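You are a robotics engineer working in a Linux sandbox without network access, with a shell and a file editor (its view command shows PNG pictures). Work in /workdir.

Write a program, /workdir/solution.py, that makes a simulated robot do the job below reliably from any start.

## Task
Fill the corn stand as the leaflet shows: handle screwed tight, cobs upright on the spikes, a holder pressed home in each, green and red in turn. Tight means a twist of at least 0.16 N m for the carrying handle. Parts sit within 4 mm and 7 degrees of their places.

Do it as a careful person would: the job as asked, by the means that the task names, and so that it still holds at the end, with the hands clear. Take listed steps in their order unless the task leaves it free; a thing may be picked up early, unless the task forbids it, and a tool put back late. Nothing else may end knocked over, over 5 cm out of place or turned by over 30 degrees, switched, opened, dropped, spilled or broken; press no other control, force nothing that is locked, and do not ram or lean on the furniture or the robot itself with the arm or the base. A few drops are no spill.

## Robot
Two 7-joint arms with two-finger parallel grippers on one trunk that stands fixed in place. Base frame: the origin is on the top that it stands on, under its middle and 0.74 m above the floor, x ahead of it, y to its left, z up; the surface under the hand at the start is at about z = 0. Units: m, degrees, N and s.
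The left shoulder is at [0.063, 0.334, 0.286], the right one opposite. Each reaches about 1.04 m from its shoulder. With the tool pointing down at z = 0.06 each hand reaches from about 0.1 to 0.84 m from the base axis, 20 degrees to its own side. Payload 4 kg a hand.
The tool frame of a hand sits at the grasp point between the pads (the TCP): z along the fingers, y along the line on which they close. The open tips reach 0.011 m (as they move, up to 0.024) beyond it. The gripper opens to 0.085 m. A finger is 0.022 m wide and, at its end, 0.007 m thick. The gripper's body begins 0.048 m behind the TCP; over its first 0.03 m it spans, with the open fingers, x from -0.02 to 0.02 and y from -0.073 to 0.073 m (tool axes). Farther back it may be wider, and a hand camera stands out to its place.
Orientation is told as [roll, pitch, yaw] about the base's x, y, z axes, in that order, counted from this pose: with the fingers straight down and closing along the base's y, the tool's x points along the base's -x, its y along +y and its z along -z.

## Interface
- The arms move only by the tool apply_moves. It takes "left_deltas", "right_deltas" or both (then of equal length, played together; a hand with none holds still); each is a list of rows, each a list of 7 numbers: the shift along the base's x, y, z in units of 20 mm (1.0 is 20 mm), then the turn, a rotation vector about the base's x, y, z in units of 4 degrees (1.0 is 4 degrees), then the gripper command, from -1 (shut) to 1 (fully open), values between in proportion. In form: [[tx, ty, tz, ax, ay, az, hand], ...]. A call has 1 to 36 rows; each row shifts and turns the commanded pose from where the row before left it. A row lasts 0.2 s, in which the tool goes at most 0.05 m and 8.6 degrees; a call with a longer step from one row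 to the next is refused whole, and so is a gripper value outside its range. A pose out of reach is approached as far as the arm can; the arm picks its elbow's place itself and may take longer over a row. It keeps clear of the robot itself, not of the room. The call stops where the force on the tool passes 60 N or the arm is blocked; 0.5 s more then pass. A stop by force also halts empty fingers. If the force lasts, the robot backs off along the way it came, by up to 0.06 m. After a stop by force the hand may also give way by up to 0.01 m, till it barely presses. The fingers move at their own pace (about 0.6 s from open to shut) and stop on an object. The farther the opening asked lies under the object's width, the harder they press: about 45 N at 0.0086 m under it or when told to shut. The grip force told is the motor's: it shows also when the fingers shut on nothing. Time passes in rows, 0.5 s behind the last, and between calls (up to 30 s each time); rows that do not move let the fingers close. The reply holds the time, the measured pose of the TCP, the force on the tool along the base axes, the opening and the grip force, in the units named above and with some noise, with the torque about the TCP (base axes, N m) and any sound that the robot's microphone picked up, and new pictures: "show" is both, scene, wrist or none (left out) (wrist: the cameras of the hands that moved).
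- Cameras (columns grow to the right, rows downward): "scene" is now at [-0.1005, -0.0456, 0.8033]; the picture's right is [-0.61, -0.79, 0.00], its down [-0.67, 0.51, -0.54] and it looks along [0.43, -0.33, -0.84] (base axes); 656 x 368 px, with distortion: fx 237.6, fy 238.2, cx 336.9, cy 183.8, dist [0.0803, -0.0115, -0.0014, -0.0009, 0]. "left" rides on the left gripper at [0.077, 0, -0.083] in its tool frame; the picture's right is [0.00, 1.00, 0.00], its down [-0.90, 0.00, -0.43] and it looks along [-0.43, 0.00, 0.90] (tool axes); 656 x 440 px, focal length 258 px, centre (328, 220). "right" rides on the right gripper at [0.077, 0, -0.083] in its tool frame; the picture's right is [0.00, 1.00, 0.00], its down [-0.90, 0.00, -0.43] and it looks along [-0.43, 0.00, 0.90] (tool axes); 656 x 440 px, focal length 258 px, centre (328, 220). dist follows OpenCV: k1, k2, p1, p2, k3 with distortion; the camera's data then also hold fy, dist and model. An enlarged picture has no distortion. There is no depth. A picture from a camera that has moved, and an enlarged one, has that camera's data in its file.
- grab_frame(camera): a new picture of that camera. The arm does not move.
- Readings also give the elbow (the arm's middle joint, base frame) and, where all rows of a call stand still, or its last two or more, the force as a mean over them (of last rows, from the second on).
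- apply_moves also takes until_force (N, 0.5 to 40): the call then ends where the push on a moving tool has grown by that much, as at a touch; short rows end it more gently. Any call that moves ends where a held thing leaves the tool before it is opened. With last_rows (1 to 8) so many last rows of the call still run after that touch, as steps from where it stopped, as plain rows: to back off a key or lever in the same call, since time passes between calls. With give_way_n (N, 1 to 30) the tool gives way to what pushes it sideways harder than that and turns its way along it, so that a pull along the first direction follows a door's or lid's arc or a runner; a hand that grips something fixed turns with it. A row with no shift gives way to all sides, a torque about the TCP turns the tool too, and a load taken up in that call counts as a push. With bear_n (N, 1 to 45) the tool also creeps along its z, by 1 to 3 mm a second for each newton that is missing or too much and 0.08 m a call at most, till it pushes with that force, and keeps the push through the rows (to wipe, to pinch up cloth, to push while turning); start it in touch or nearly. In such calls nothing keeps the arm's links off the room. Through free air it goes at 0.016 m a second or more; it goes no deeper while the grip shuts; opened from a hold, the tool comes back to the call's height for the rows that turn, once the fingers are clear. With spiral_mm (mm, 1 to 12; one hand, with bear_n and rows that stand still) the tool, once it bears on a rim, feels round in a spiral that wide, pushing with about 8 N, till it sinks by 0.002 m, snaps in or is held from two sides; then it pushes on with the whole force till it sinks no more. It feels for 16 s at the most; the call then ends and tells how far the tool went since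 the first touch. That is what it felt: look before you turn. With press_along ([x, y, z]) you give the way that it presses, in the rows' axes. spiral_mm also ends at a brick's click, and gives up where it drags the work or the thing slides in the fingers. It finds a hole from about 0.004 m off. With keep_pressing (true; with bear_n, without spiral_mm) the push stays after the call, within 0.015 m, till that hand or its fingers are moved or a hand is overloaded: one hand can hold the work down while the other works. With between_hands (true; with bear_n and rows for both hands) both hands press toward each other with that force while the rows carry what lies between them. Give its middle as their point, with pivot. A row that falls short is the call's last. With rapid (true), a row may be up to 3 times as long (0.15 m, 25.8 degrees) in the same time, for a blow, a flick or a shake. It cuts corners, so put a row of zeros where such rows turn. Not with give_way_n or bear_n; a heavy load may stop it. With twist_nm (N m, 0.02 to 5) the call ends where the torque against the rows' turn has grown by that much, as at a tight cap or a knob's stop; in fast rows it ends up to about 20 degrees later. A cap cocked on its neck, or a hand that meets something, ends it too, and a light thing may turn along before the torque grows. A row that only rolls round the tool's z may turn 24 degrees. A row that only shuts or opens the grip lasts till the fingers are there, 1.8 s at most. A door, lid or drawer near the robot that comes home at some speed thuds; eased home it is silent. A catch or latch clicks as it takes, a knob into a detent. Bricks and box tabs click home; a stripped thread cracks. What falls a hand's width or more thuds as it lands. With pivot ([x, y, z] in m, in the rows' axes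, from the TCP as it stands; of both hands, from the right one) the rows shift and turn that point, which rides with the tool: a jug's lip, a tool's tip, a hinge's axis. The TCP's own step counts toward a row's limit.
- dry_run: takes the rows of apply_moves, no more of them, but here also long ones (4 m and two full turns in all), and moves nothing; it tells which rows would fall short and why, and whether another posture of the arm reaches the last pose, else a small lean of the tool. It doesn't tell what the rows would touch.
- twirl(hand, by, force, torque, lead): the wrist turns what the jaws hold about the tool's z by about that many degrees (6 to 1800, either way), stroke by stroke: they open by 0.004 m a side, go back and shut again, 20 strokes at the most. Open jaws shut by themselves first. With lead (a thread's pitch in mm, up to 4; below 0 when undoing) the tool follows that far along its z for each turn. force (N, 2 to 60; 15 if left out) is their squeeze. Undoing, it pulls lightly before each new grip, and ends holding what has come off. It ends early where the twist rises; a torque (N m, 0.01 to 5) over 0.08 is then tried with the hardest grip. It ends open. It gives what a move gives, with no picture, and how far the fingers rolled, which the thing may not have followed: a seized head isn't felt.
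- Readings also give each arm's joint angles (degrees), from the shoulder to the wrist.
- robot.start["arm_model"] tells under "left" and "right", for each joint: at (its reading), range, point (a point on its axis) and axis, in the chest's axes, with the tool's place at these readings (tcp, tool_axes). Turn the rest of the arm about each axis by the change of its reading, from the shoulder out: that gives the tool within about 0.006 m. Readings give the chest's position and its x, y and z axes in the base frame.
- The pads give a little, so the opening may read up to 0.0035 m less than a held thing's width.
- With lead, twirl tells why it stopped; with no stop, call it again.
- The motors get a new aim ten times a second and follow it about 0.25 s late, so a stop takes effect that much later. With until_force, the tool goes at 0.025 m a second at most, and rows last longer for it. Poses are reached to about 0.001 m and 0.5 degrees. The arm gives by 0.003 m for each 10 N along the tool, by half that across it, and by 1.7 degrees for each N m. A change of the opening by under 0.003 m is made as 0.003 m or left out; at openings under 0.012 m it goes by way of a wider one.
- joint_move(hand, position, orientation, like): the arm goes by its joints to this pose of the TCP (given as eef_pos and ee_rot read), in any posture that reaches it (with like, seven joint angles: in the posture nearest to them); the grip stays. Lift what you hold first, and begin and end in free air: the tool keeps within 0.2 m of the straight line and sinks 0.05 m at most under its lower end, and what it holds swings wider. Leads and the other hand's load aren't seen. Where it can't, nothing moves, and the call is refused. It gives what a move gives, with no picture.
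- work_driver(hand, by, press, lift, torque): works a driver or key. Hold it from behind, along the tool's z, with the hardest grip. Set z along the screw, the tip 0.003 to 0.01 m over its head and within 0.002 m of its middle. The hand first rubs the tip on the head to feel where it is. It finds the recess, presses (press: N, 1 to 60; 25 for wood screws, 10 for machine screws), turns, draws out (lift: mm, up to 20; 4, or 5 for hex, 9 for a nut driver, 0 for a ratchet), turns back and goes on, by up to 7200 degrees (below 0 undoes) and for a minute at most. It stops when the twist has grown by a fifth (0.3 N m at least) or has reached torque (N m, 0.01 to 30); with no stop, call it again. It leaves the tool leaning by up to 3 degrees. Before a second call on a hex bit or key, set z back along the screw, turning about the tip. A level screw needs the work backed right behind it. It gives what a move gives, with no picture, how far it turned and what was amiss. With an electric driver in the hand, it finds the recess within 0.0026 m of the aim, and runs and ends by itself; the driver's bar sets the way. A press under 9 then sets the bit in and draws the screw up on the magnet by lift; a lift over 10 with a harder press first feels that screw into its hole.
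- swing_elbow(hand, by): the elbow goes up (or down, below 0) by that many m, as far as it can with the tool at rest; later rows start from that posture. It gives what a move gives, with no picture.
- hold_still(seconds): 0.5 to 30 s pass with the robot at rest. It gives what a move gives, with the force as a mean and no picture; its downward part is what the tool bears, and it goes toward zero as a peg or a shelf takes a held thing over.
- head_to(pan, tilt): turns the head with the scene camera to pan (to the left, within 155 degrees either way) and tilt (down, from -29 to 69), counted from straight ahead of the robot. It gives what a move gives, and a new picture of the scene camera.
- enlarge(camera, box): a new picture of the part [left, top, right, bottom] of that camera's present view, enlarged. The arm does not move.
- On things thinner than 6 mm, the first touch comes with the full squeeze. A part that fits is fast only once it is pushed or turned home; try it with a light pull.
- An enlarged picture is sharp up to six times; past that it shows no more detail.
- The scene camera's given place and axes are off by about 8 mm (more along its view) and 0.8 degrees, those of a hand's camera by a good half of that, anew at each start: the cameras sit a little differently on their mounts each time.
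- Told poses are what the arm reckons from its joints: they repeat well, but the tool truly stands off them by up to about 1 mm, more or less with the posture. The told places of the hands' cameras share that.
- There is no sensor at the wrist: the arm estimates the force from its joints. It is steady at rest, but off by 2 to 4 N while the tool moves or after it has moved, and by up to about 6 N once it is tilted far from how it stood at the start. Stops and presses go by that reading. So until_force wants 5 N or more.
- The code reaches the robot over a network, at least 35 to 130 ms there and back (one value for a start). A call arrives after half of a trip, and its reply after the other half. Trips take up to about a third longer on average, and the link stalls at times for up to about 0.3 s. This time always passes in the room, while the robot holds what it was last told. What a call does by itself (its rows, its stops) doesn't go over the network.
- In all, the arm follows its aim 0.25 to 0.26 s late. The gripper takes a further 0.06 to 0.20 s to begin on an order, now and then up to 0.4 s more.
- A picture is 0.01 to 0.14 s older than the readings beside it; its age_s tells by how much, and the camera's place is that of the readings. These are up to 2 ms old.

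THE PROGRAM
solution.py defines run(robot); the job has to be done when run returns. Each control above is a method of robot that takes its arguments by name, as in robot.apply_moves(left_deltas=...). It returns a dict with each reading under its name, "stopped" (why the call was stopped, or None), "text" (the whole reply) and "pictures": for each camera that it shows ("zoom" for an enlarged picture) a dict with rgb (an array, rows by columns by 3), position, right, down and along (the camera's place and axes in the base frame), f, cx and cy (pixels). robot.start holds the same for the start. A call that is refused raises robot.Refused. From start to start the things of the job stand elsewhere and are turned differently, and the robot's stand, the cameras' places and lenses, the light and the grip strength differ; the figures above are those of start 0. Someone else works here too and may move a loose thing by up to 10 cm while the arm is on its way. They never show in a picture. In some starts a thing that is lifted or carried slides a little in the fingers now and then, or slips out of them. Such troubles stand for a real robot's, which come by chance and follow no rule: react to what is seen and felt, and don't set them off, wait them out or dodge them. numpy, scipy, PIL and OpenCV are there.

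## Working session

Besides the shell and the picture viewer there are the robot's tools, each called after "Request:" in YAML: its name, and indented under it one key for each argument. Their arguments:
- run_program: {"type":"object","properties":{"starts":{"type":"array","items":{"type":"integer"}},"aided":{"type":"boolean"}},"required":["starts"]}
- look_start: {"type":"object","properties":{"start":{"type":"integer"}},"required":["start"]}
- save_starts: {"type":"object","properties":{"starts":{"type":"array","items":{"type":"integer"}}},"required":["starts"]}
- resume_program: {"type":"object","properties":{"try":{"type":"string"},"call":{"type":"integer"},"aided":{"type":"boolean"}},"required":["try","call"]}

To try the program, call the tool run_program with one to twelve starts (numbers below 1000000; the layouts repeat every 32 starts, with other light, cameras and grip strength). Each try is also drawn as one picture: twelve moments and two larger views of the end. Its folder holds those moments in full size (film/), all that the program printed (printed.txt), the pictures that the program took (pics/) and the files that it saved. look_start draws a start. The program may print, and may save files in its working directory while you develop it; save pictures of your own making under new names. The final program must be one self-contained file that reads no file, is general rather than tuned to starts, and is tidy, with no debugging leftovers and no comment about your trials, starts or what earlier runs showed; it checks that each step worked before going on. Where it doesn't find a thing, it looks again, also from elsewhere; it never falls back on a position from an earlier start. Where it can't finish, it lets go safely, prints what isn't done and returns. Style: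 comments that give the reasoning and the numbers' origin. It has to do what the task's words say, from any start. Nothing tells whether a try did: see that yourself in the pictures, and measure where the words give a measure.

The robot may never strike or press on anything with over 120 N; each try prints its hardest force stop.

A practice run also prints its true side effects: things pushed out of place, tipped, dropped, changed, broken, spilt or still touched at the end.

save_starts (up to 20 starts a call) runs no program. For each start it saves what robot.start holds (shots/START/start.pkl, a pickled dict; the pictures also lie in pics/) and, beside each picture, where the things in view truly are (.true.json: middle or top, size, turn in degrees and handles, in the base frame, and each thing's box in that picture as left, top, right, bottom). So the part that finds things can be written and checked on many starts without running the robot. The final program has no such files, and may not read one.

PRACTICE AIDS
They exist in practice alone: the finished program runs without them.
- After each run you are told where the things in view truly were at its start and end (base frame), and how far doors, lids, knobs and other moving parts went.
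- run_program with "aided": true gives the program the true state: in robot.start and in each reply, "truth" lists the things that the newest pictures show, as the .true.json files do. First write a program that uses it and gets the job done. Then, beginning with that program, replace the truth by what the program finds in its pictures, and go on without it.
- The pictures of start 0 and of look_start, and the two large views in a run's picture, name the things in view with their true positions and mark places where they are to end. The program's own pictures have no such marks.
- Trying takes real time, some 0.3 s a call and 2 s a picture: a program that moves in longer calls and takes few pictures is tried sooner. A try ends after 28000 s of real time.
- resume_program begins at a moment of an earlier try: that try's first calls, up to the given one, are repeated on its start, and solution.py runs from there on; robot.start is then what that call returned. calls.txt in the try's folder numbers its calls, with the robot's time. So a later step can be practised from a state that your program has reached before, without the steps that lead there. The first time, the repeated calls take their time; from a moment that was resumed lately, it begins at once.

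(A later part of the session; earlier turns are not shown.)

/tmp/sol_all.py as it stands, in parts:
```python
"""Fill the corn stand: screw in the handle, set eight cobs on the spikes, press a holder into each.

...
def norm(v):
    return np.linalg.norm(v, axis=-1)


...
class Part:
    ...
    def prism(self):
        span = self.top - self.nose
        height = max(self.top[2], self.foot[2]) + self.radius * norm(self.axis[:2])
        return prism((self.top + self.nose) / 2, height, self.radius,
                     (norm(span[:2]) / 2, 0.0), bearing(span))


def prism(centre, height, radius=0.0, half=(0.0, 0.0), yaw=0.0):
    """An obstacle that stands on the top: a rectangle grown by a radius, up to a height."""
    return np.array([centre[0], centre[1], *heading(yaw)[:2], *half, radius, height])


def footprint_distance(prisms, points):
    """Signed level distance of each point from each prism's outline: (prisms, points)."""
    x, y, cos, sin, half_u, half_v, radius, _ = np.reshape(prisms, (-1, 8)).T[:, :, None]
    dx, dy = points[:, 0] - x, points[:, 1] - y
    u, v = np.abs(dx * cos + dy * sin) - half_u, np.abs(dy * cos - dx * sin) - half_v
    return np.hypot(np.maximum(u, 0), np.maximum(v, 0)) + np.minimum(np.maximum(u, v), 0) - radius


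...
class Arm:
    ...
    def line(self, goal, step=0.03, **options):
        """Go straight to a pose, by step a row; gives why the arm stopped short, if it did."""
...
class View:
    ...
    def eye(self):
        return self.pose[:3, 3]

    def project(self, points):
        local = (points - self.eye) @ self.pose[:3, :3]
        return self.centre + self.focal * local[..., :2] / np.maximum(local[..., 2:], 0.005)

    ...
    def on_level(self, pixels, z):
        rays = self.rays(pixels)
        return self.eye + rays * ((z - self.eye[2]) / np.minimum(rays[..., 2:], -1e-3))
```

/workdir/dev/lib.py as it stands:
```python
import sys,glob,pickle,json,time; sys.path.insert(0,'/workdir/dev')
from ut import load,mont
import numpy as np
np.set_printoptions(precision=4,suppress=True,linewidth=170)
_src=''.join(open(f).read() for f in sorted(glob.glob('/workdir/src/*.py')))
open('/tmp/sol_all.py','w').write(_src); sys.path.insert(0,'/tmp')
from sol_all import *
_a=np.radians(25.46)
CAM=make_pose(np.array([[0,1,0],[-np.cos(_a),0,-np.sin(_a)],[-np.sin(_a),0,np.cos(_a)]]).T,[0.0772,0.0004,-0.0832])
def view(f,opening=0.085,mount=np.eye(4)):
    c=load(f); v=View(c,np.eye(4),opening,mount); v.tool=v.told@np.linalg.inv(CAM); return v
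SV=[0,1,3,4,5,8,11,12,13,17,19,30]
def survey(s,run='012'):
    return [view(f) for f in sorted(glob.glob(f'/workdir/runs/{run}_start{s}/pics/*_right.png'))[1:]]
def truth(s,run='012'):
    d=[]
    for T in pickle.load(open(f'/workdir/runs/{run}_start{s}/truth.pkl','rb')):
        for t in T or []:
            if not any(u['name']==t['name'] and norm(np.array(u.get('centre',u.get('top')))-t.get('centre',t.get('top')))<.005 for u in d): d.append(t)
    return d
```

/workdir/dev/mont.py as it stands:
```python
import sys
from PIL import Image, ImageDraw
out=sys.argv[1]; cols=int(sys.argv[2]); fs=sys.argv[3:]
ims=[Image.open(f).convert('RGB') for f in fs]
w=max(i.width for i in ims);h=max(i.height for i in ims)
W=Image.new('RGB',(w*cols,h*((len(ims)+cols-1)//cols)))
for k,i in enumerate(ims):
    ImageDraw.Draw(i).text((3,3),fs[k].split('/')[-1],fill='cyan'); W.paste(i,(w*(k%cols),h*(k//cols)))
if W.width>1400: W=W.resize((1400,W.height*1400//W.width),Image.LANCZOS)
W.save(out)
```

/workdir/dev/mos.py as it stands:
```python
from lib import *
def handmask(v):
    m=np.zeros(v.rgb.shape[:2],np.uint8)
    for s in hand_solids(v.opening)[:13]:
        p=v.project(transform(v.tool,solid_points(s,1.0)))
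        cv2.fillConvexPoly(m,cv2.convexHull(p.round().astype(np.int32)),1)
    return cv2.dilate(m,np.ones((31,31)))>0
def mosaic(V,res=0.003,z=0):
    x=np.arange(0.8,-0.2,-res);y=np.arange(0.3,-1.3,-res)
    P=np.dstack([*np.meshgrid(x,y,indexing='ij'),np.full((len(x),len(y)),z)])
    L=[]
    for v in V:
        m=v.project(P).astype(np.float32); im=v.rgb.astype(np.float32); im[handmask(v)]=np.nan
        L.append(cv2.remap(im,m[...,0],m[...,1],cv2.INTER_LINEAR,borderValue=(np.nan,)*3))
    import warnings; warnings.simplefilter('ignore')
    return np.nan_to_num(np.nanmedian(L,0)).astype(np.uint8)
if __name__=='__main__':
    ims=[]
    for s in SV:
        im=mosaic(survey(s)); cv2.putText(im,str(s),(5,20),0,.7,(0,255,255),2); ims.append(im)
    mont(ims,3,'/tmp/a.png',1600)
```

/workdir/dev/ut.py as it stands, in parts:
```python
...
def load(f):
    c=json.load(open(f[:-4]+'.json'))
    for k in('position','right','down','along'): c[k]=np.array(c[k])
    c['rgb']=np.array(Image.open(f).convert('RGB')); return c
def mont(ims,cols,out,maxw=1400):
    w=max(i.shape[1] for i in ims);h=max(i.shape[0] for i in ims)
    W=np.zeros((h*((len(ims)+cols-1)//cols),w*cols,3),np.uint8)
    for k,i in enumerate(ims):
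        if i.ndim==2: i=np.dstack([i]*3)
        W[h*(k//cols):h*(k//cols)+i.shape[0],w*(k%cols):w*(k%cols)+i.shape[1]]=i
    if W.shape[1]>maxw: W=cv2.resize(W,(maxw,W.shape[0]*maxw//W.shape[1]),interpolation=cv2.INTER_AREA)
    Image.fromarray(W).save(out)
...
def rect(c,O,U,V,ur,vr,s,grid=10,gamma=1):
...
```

View /tmp/a.png

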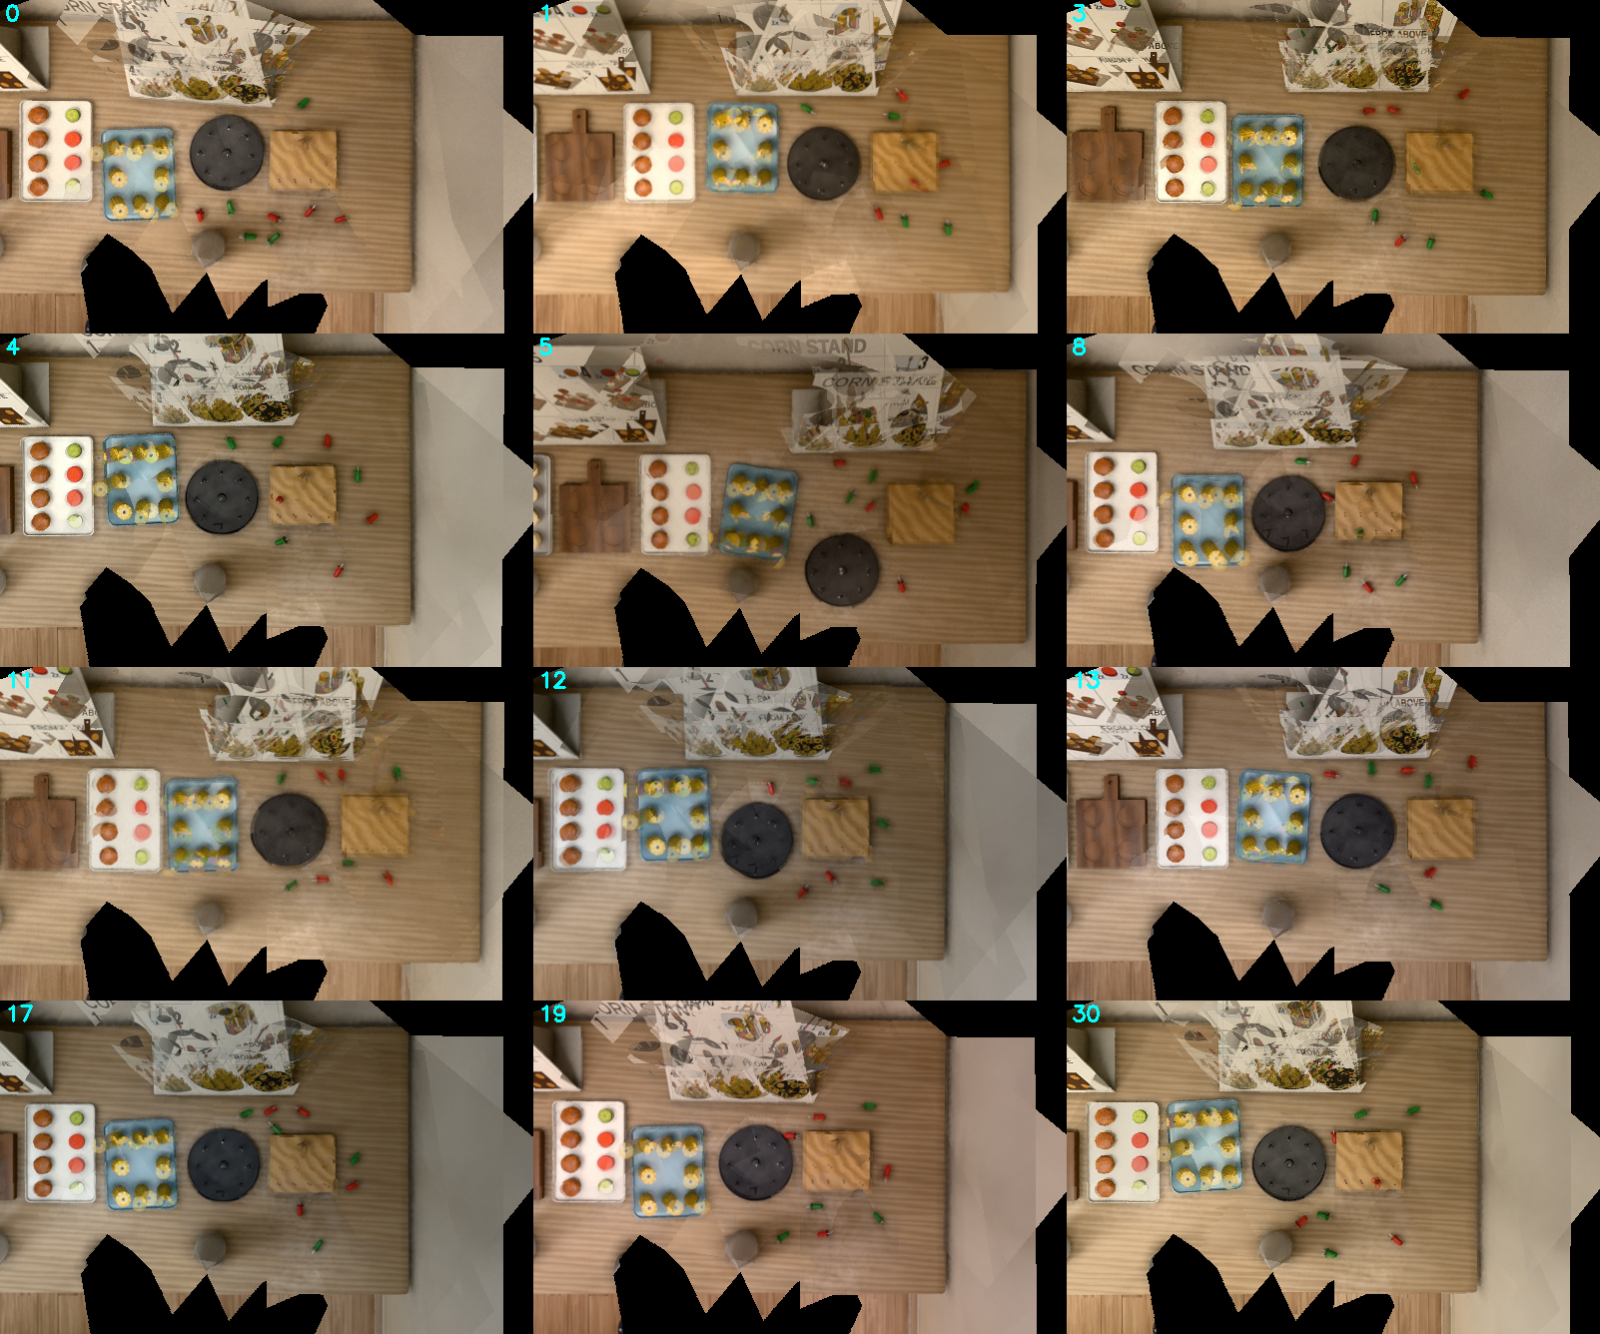

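```bash
cd /workdir/dev && python3 - <<'EOF'
from lib import *
from ut import rect
ims=[]
for s in SV:
    T=truth(s); V=survey(s)
    st=[t for t in T if t['name']=='corn stand'][0]; h=[t for t in T if 'handle' in t['name']][0]
    print(s,len([t for t in T if 'holder' in t['name']]),st['centre'],h['centre'],sorted(set(t['name'] for t in T))[:12] if s==0 else '')
    for t in T:
        if 'holder' in t['name']:
            c=np.array(t['centre']); b=np.array(h['centre'])-[0.055,0,0]
            d=footprint_distance(prism(b,1,0,(0.085,0.098)),c[None])[0,0]; e=norm(c[:2]-st['centre'][:2])-.11
            if (0<d<0.035 or e<0.04) and t['tilt']>20:
                print('   ',t,round(d,3),round(e,3))
                fs=sorted(glob.glob(f'/workdir/runs/012_start{s}/pics/*_right.png'))[1:]
                from mos import handmask
                def sc(k):
                    p=V[k].project(c).astype(int)
                    return 9 if not(0<p[0]<656 and 0<p[1]<440) or handmask(V[k])[p[1],p[0]] else norm(V[k].eye[:2]-c[:2])
                k=min(range(6),key=sc)
                im=rect(load(fs[k]),c,[0,-1,0],[1,0,0],(-80,80),(-80,80),2,20); cv2.putText(im,str(s),(25,40),0,.7,(0,255,255),2); ims.append(im)
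mont(ims,4,'/tmp/a.png')
EOF
```

```text
0 8 [0.338, -0.382, 0.02] [0.37, -0.61, 0.101] ['biscuit base', 'biscuit leaflet', 'carrying handle', 'corn cob', 'corn leaflet', 'corn stand', 'green corn holder', 'red corn holder', 'serving board']
1 7 [0.31, -0.57, 0.02] [0.37, -0.81, 0.101] 
    {'name': 'red corn holder', 'centre': [0.31, -0.939, 0.01], 'size': [0.022, 0.022, 0.051], 'yaw': 57.0, 'tilt': 97, 'foot_top_z': [-0.005, 0.026]} 0.031 0.259
3 8 [0.31, -0.57, 0.02] [0.37, -0.81, 0.101] 
4 8 [0.308, -0.366, 0.02] [0.37, -0.61, 0.101] 
5 8 [0.09, -0.634, 0.02] [0.32, -0.86, 0.101] 
8 8 [0.26, -0.37, 0.02] [0.32, -0.61, 0.101] 
    {'name': 'red corn holder', 'centre': [0.304, -0.494, 0.01], 'size': [0.022, 0.022, 0.051], 'yaw': 147.0, 'tilt': 97, 'foot_top_z': [-0.005, 0.026]} 0.018 0.022
    {'name': 'red corn holder', 'centre': [0.354, -0.742, 0.01], 'size': [0.022, 0.022, 0.051], 'yaw': -35.0, 'tilt': 97, 'foot_top_z': [-0.005, 0.026]} 0.034 0.274
11 8 [0.31, -0.57, 0.02] [0.381, -0.817, 0.101] 
    {'name': 'green corn holder', 'centre': [0.211, -0.735, 0.01], 'size': [0.022, 0.022, 0.051], 'yaw': -165.0, 'tilt': 97, 'foot_top_z': [-0.007, 0.027]} 0.03 0.082
12 8 [0.282, -0.373, 0.02] [0.37, -0.61, 0.101] 
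13 8 [0.308, -0.568, 0.02] [0.37, -0.81, 0.101] 
17 8 [0.31, -0.37, 0.02] [0.37, -0.61, 0.101] 
    {'name': 'green corn holder', 'centre': [0.424, -0.524, 0.01], 'size': [0.022, 0.022, 0.051], 'yaw': 172.0, 'tilt': 97, 'foot_top_z': [-0.005, 0.026]} 0.024 0.082
19 7 [0.31, -0.37, 0.02] [0.37, -0.61, 0.101] 
    {'name': 'red corn holder', 'centre': [0.389, -0.479, 0.01], 'size': [0.022, 0.022, 0.051], 'yaw': -6.0, 'tilt': 97, 'foot_top_z': [-0.008, 0.028]} 0.033 0.025
30 8 [0.31, -0.37, 0.02] [0.37, -0.61, 0.101] 
    {'name': 'red corn holder', 'centre': [0.391, -0.505, 0.01], 'size': [0.022, 0.022, 0.051], 'yaw': -121.0, 'tilt': 97, 'foot_top_z': [-0.005, 0.026]} 0.007 0.047
```

View /tmp/a.png

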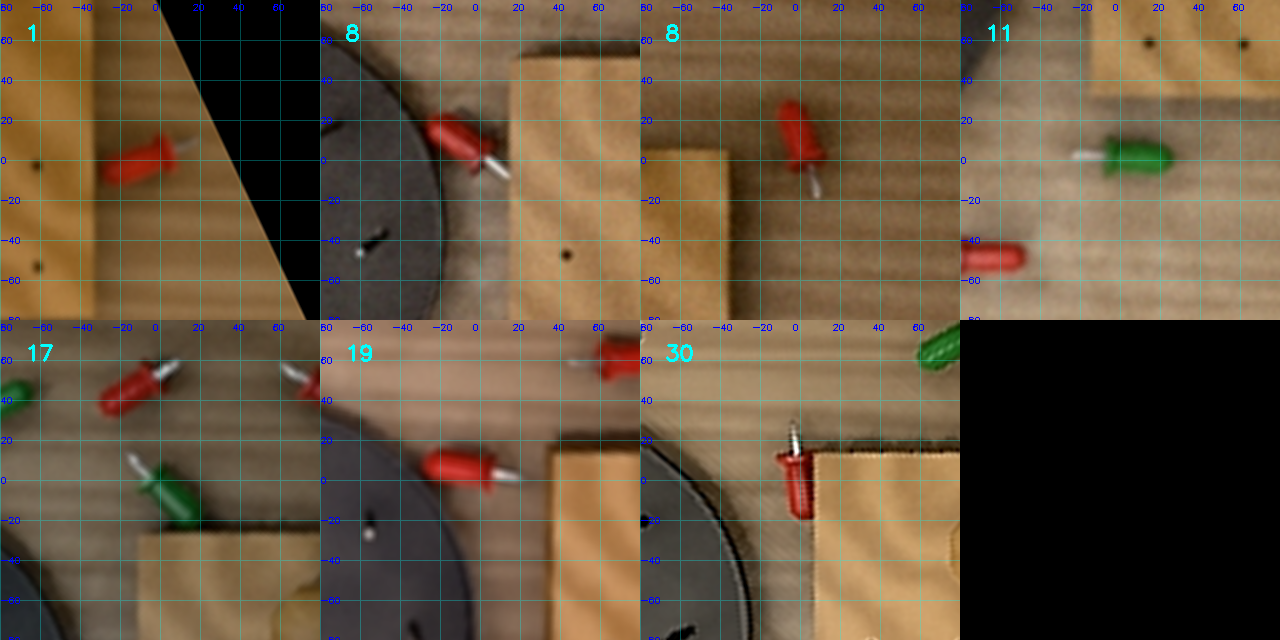

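```bash
cd /workdir/dev && python3 - <<'EOF'
from mos import *
H=np.zeros((900,1100,3),np.uint8)+40
for s in SV:
    V=survey(s); im=mosaic(V)
    L=np.log(im[60:290,200:400].reshape(-1,3)+8.); w=np.median(L-L[:,1:2],0); print(s,w,np.exp(np.median(L[:,1]))-8)
    for v in V:
        P=v.on_level(np.dstack(np.meshgrid(np.arange(656),np.arange(440))),0)
        m=~handmask(v)&(P[...,0]<.44)&(P[...,0]>-.08)&(P[...,1]>-.92)&(P[...,1]<(-.02 if s in(0,4,8,12,17,19,30) else -.23))
        c=cv2.GaussianBlur(v.rgb,(0,0),.8)[m]; L=np.log(c+8.)-w
        u=L[:,0]-L[:,1]; b=L[:,2]-L[:,1]
        H[np.clip(300-b*300,0,899).astype(int),np.clip(550+u*300,0,1099).astype(int)]=c
for k in np.arange(-2,2,.25):
    cv2.line(H,(int(550+k*300),0),(int(550+k*300),900),(90,90,90)); cv2.line(H,(0,int(300-k*300)),(1100,int(300-k*300)),(90,90,90))
    cv2.putText(H,str(k),(int(550+k*300),12),0,.4,(255,255,255)); cv2.putText(H,str(k),(0,int(300-k*300)),0,.4,(255,255,255))
mont([H],1,'/tmp/a.png')
EOF
```

```text
0 [ 0.2231  0.     -0.324 ] 111.99999999999997
1 [ 0.2231  0.     -0.3335] 119.99999999999996
3 [ 0.2197  0.     -0.3695] 107.99999999999999
4 [ 0.1784  0.     -0.3102] 102.99999999999997
5 [ 0.2302  0.     -0.3365] 85.00000000000003
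8 [ 0.2231  0.     -0.3163] 100.00000000000003
11 [ 0.1686  0.     -0.2544] 118.0
12 [ 0.1756  0.     -0.2545] 87.0
13 [ 0.1727  0.     -0.1971] 111.00000000000003
17 [ 0.1568  0.     -0.2666] 84.00000000000001
19 [ 0.2451  0.     -0.2563] 100.99999999999997
30 [ 0.1932  0.     -0.3224] 114.00000000000003
```

View /tmp/a.png

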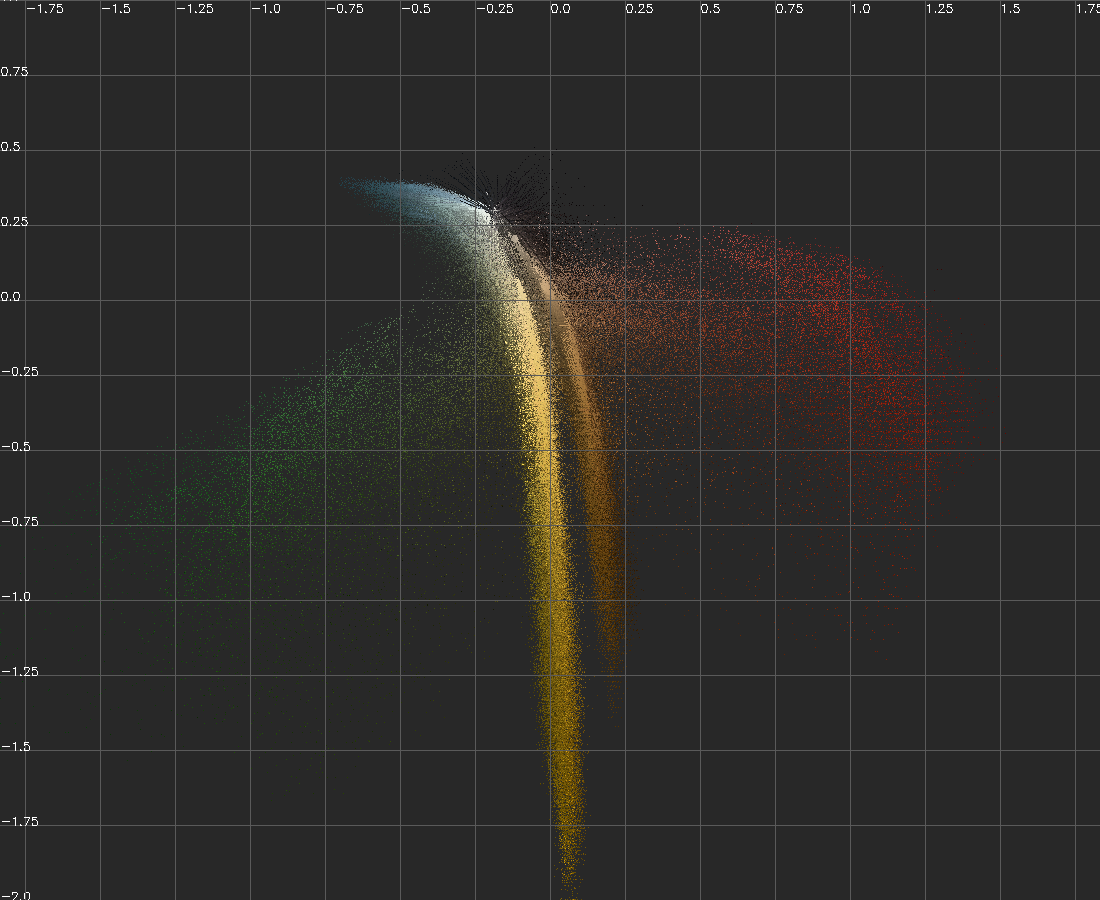

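```bash
cd /workdir/dev && ls ../runs/003_start0/pics ../runs/004_start0/pics ../runs/005_start0/pics ../runs/006_start0/pics ../runs/008_start0/pics ../runs/010_start0/pics | grep -v json | tr '\n' ' '; python3 - <<'EOF'
from mos import *
ims=[]
for f,w in [('012_start13/pics/'+sorted(x.split('/')[-1] for x in glob.glob('../runs/012_start13/pics/*_right.png'))[3],(.1727,-.197)),('012_start1/pics/'+sorted(x.split('/')[-1] for x in glob.glob('../runs/012_start1/pics/*_right.png'))[4],(.223,-.3335))]:
    v=view('../runs/'+f); g=np.exp([.19-w[0],0,-.29-w[1]])
    hsv=cv2.cvtColor((cv2.GaussianBlur(v.rgb.astype(np.float32),(0,0),.7)+8)*g.astype(np.float32),cv2.COLOR_RGB2HSV)
    ims+=[v.rgb,cv2.applyColorMap(np.clip((hsv[...,0]-20)*255/40,0,255).astype(np.uint8),cv2.COLORMAP_TURBO)[...,::-1],cv2.applyColorMap((hsv[...,1]*255).astype(np.uint8),cv2.COLORMAP_TURBO)[...,::-1]]
mont(ims,3,'/tmp/a.png',1800)
EOF
```

```text
../runs/003_start0/pics: 000_left.png 000_right.png 000_scene.png 002_zoom.png 006_right.png 007_zoom.png 008_zoom.png 012_right.png 013_zoom.png 016_right.png 017_zoom.png 018_zoom.png 021_right.png 022_zoom.png 024_right.png 025_zoom.png  ../runs/004_start0/pics: 000_left.png 000_right.png 000_scene.png 004_zoom.png 006_zoom.png 010_zoom.png 012_zoom.png 015_zoom.png 019_right.png 020_zoom.png 021_zoom.png 028_right.png 029_zoom.png 032_right.png 033_zoom.png 036_zoom.png  ../runs/005_start0/pics: 000_left.png 000_right.png 000_scene.png 007_right.png 009_zoom.png 012_zoom.png 013_right.png 016_right.png 019_right.png 022_right.png  ../runs/006_start0/pics: 029_zoom.png 032_zoom.png 056_right.png 060_right.png 065_zoom.png  ../runs/008_start0/pics: 067_right.png 073_zoom.png 080_right.png 084_zoom.png 087_zoom.png  ../runs/010_start0/pics: 083_right.png 084_right.png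 087_zoom.png 091_zoom.png 098_zoom.png 099_right.png 110_right.png 112_right.png 116_zoom.png 117_right.png 
```

View /tmp/a.png

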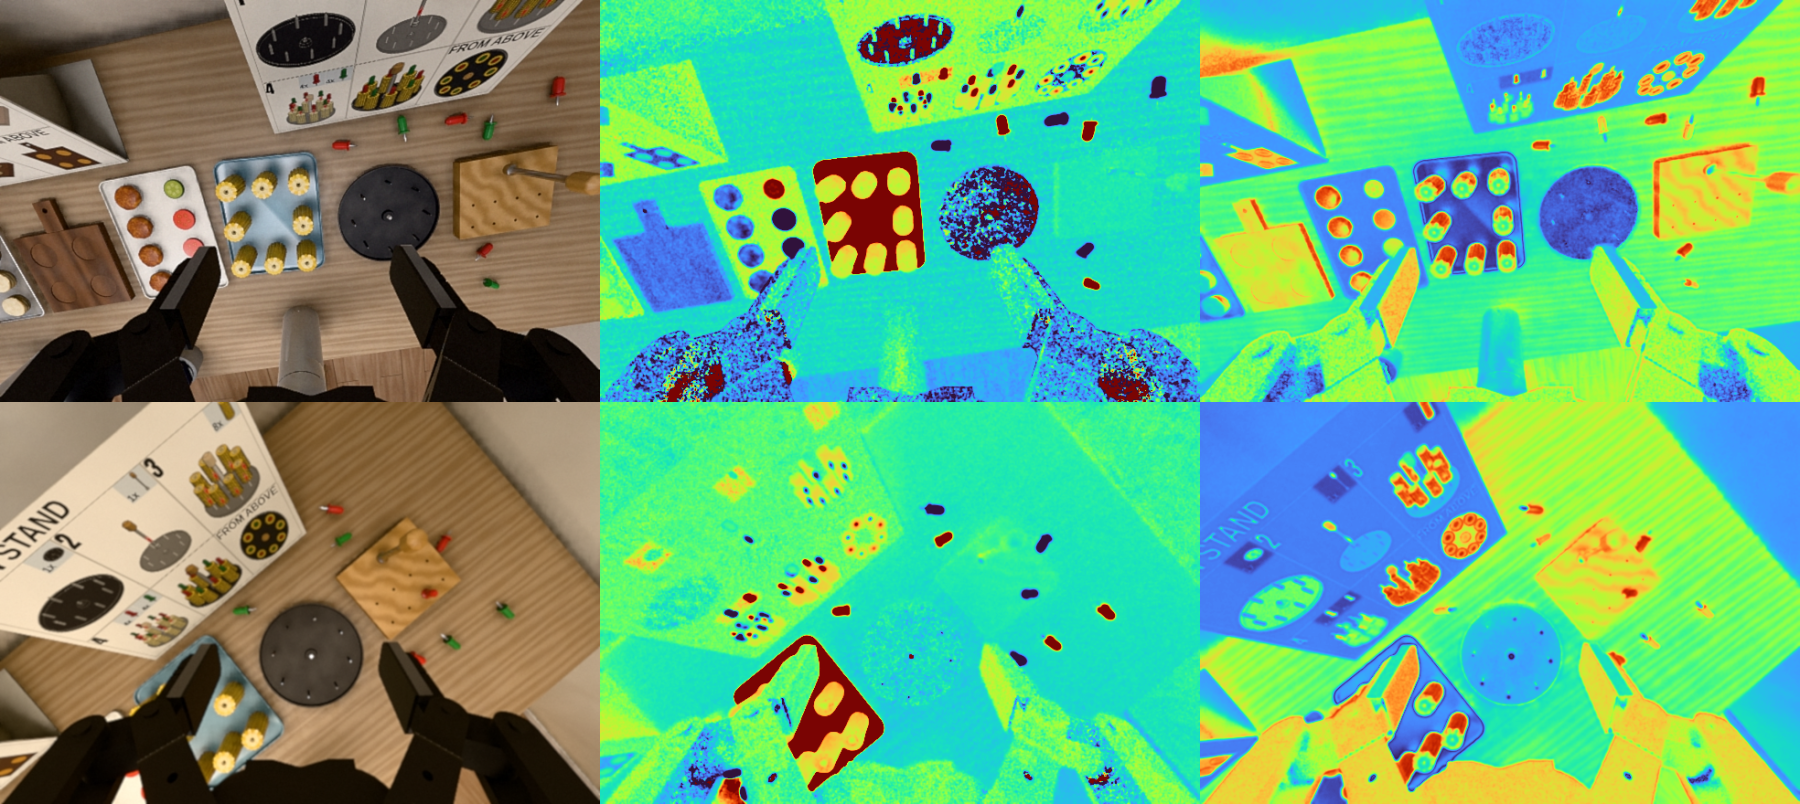

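```bash
cd /workdir && python3 dev/mont.py /tmp/a.png 3 runs/004_start0/pics/0{19,28,32}_right.png runs/005_start0/pics/0{07,13,22}_right.png runs/006_start0/pics/0{56,60}_right.png runs/008_start0/pics/0{67,80}_right.png runs/010_start0/pics/{099,110}_right.png && python3 -c "
from PIL import Image
print(Image.open('/tmp/a.png').size)"; sed -i 's/1400/1800/g' dev/mont.py;  python3 dev/mont.py /tmp/a.png 3 runs/004_start0/pics/0{19,28,32}_right.png runs/005_start0/pics/0{07,13,22}_right.png runs/006_start0/pics/0{56,60}_right.png runs/008_start0/pics/0{67,80}_right.png runs/010_start0/pics/{099,110}_right.png
```

```text
(1400, 1252)
```

View /tmp/a.png

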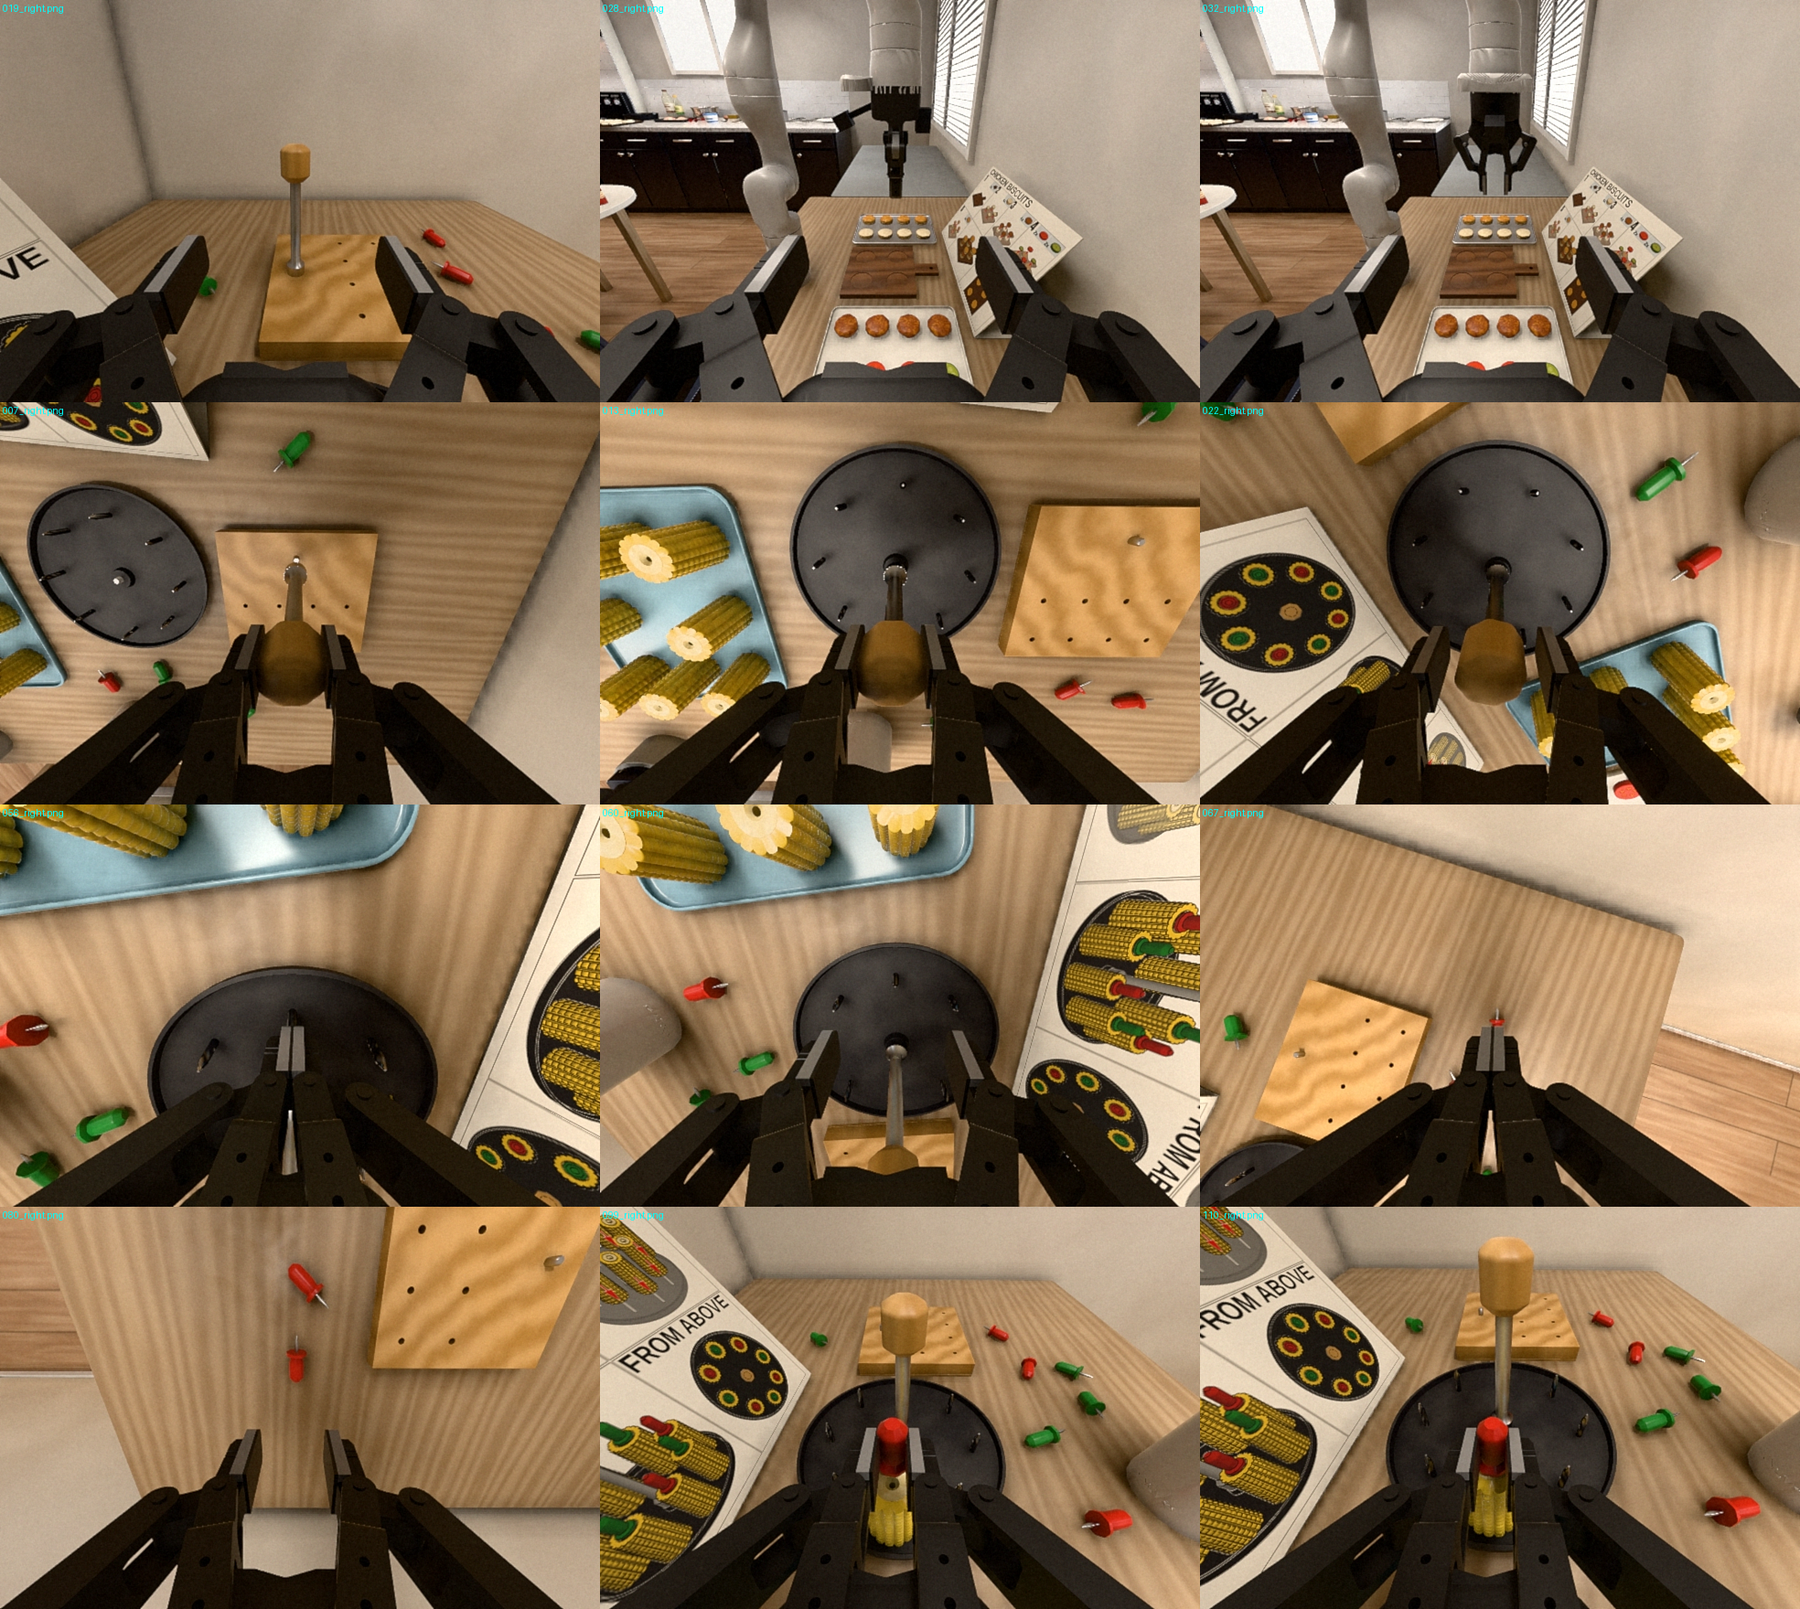

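```bash
cd /workdir && python3 - <<'EOF'
import glob,json
from PIL import Image
for f in sorted(glob.glob('runs/0*_start0/pics/*zoom.png'))[::3]: 
    j=json.load(open(f[:-4]+'.json')); print(f,Image.open(f).size,j['f'],j['cx'],j['cy'],j['along'])
EOF
grep -h enlarge runs/00[3456]_start0/calls.txt | head -8
python3 dev/mont.py /tmp/a.png 4 runs/003_start0/pics/0{13,17,18,22}_zoom.png runs/004_start0/pics/0{04,15,21}_zoom.png runs/006_start0/pics/0{29,32,65}_zoom.png runs/010_start0/pics/{091,116}_zoom.png
```

```text
runs/003_start0/pics/002_zoom.png (656, 373) 699.3 474.6 354.7 [0.4253, -0.3258, -0.8444]
runs/003_start0/pics/013_zoom.png (656, 440) 674.8 330.6 406.0 [0.4309, -0.0018, -0.9024]
runs/003_start0/pics/022_zoom.png (656, 440) 1030.6 568.0 600.0 [0.4318, -0.0044, -0.9019]
runs/004_start0/pics/006_zoom.png (656, 440) 603.0 328.0 220.0 [0.0006, 0.4242, -0.9056]
runs/004_start0/pics/015_zoom.png (656, 440) 501.6 328.0 220.0 [0.0003, -0.2492, -0.9685]
runs/004_start0/pics/029_zoom.png (656, 440) 510.6 332.0 406.3 [0.0056, 0.9023, -0.431]
runs/005_start0/pics/009_zoom.png (656, 440) 629.8 328.0 171.1 [-0.4277, -0.0038, -0.9039]
runs/006_start0/pics/032_zoom.png (656, 440) 566.8 328.0 44.0 [-0.0423, -0.4272, -0.9032]
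runs/007_start0/pics/062_zoom.png (656, 440) 944.7 328.0 36.7 [0.0217, -0.0615, -0.9979]
runs/008_start0/pics/084_zoom.png (656, 440) 492.9 328.0 95.7 [-0.0232, 0.901, -0.4331]
runs/010_start0/pics/091_zoom.png (656, 440) 708.5 328.0 82.5 [-0.0015, 0.8027, -0.5964]
runs/011_start0/pics/037_zoom.png (656, 440) 1531.9 328.0 -231.9 [-0.0039, -0.9428, -0.3331]
2 3.1 s enlarge
6 6.6 s enlarge
7 6.7 s enlarge
11 11.1 s enlarge
15 15.1 s enlarge
16 15.2 s enlarge
19 17.6 s enlarge
22 20.5 s enlarge
```

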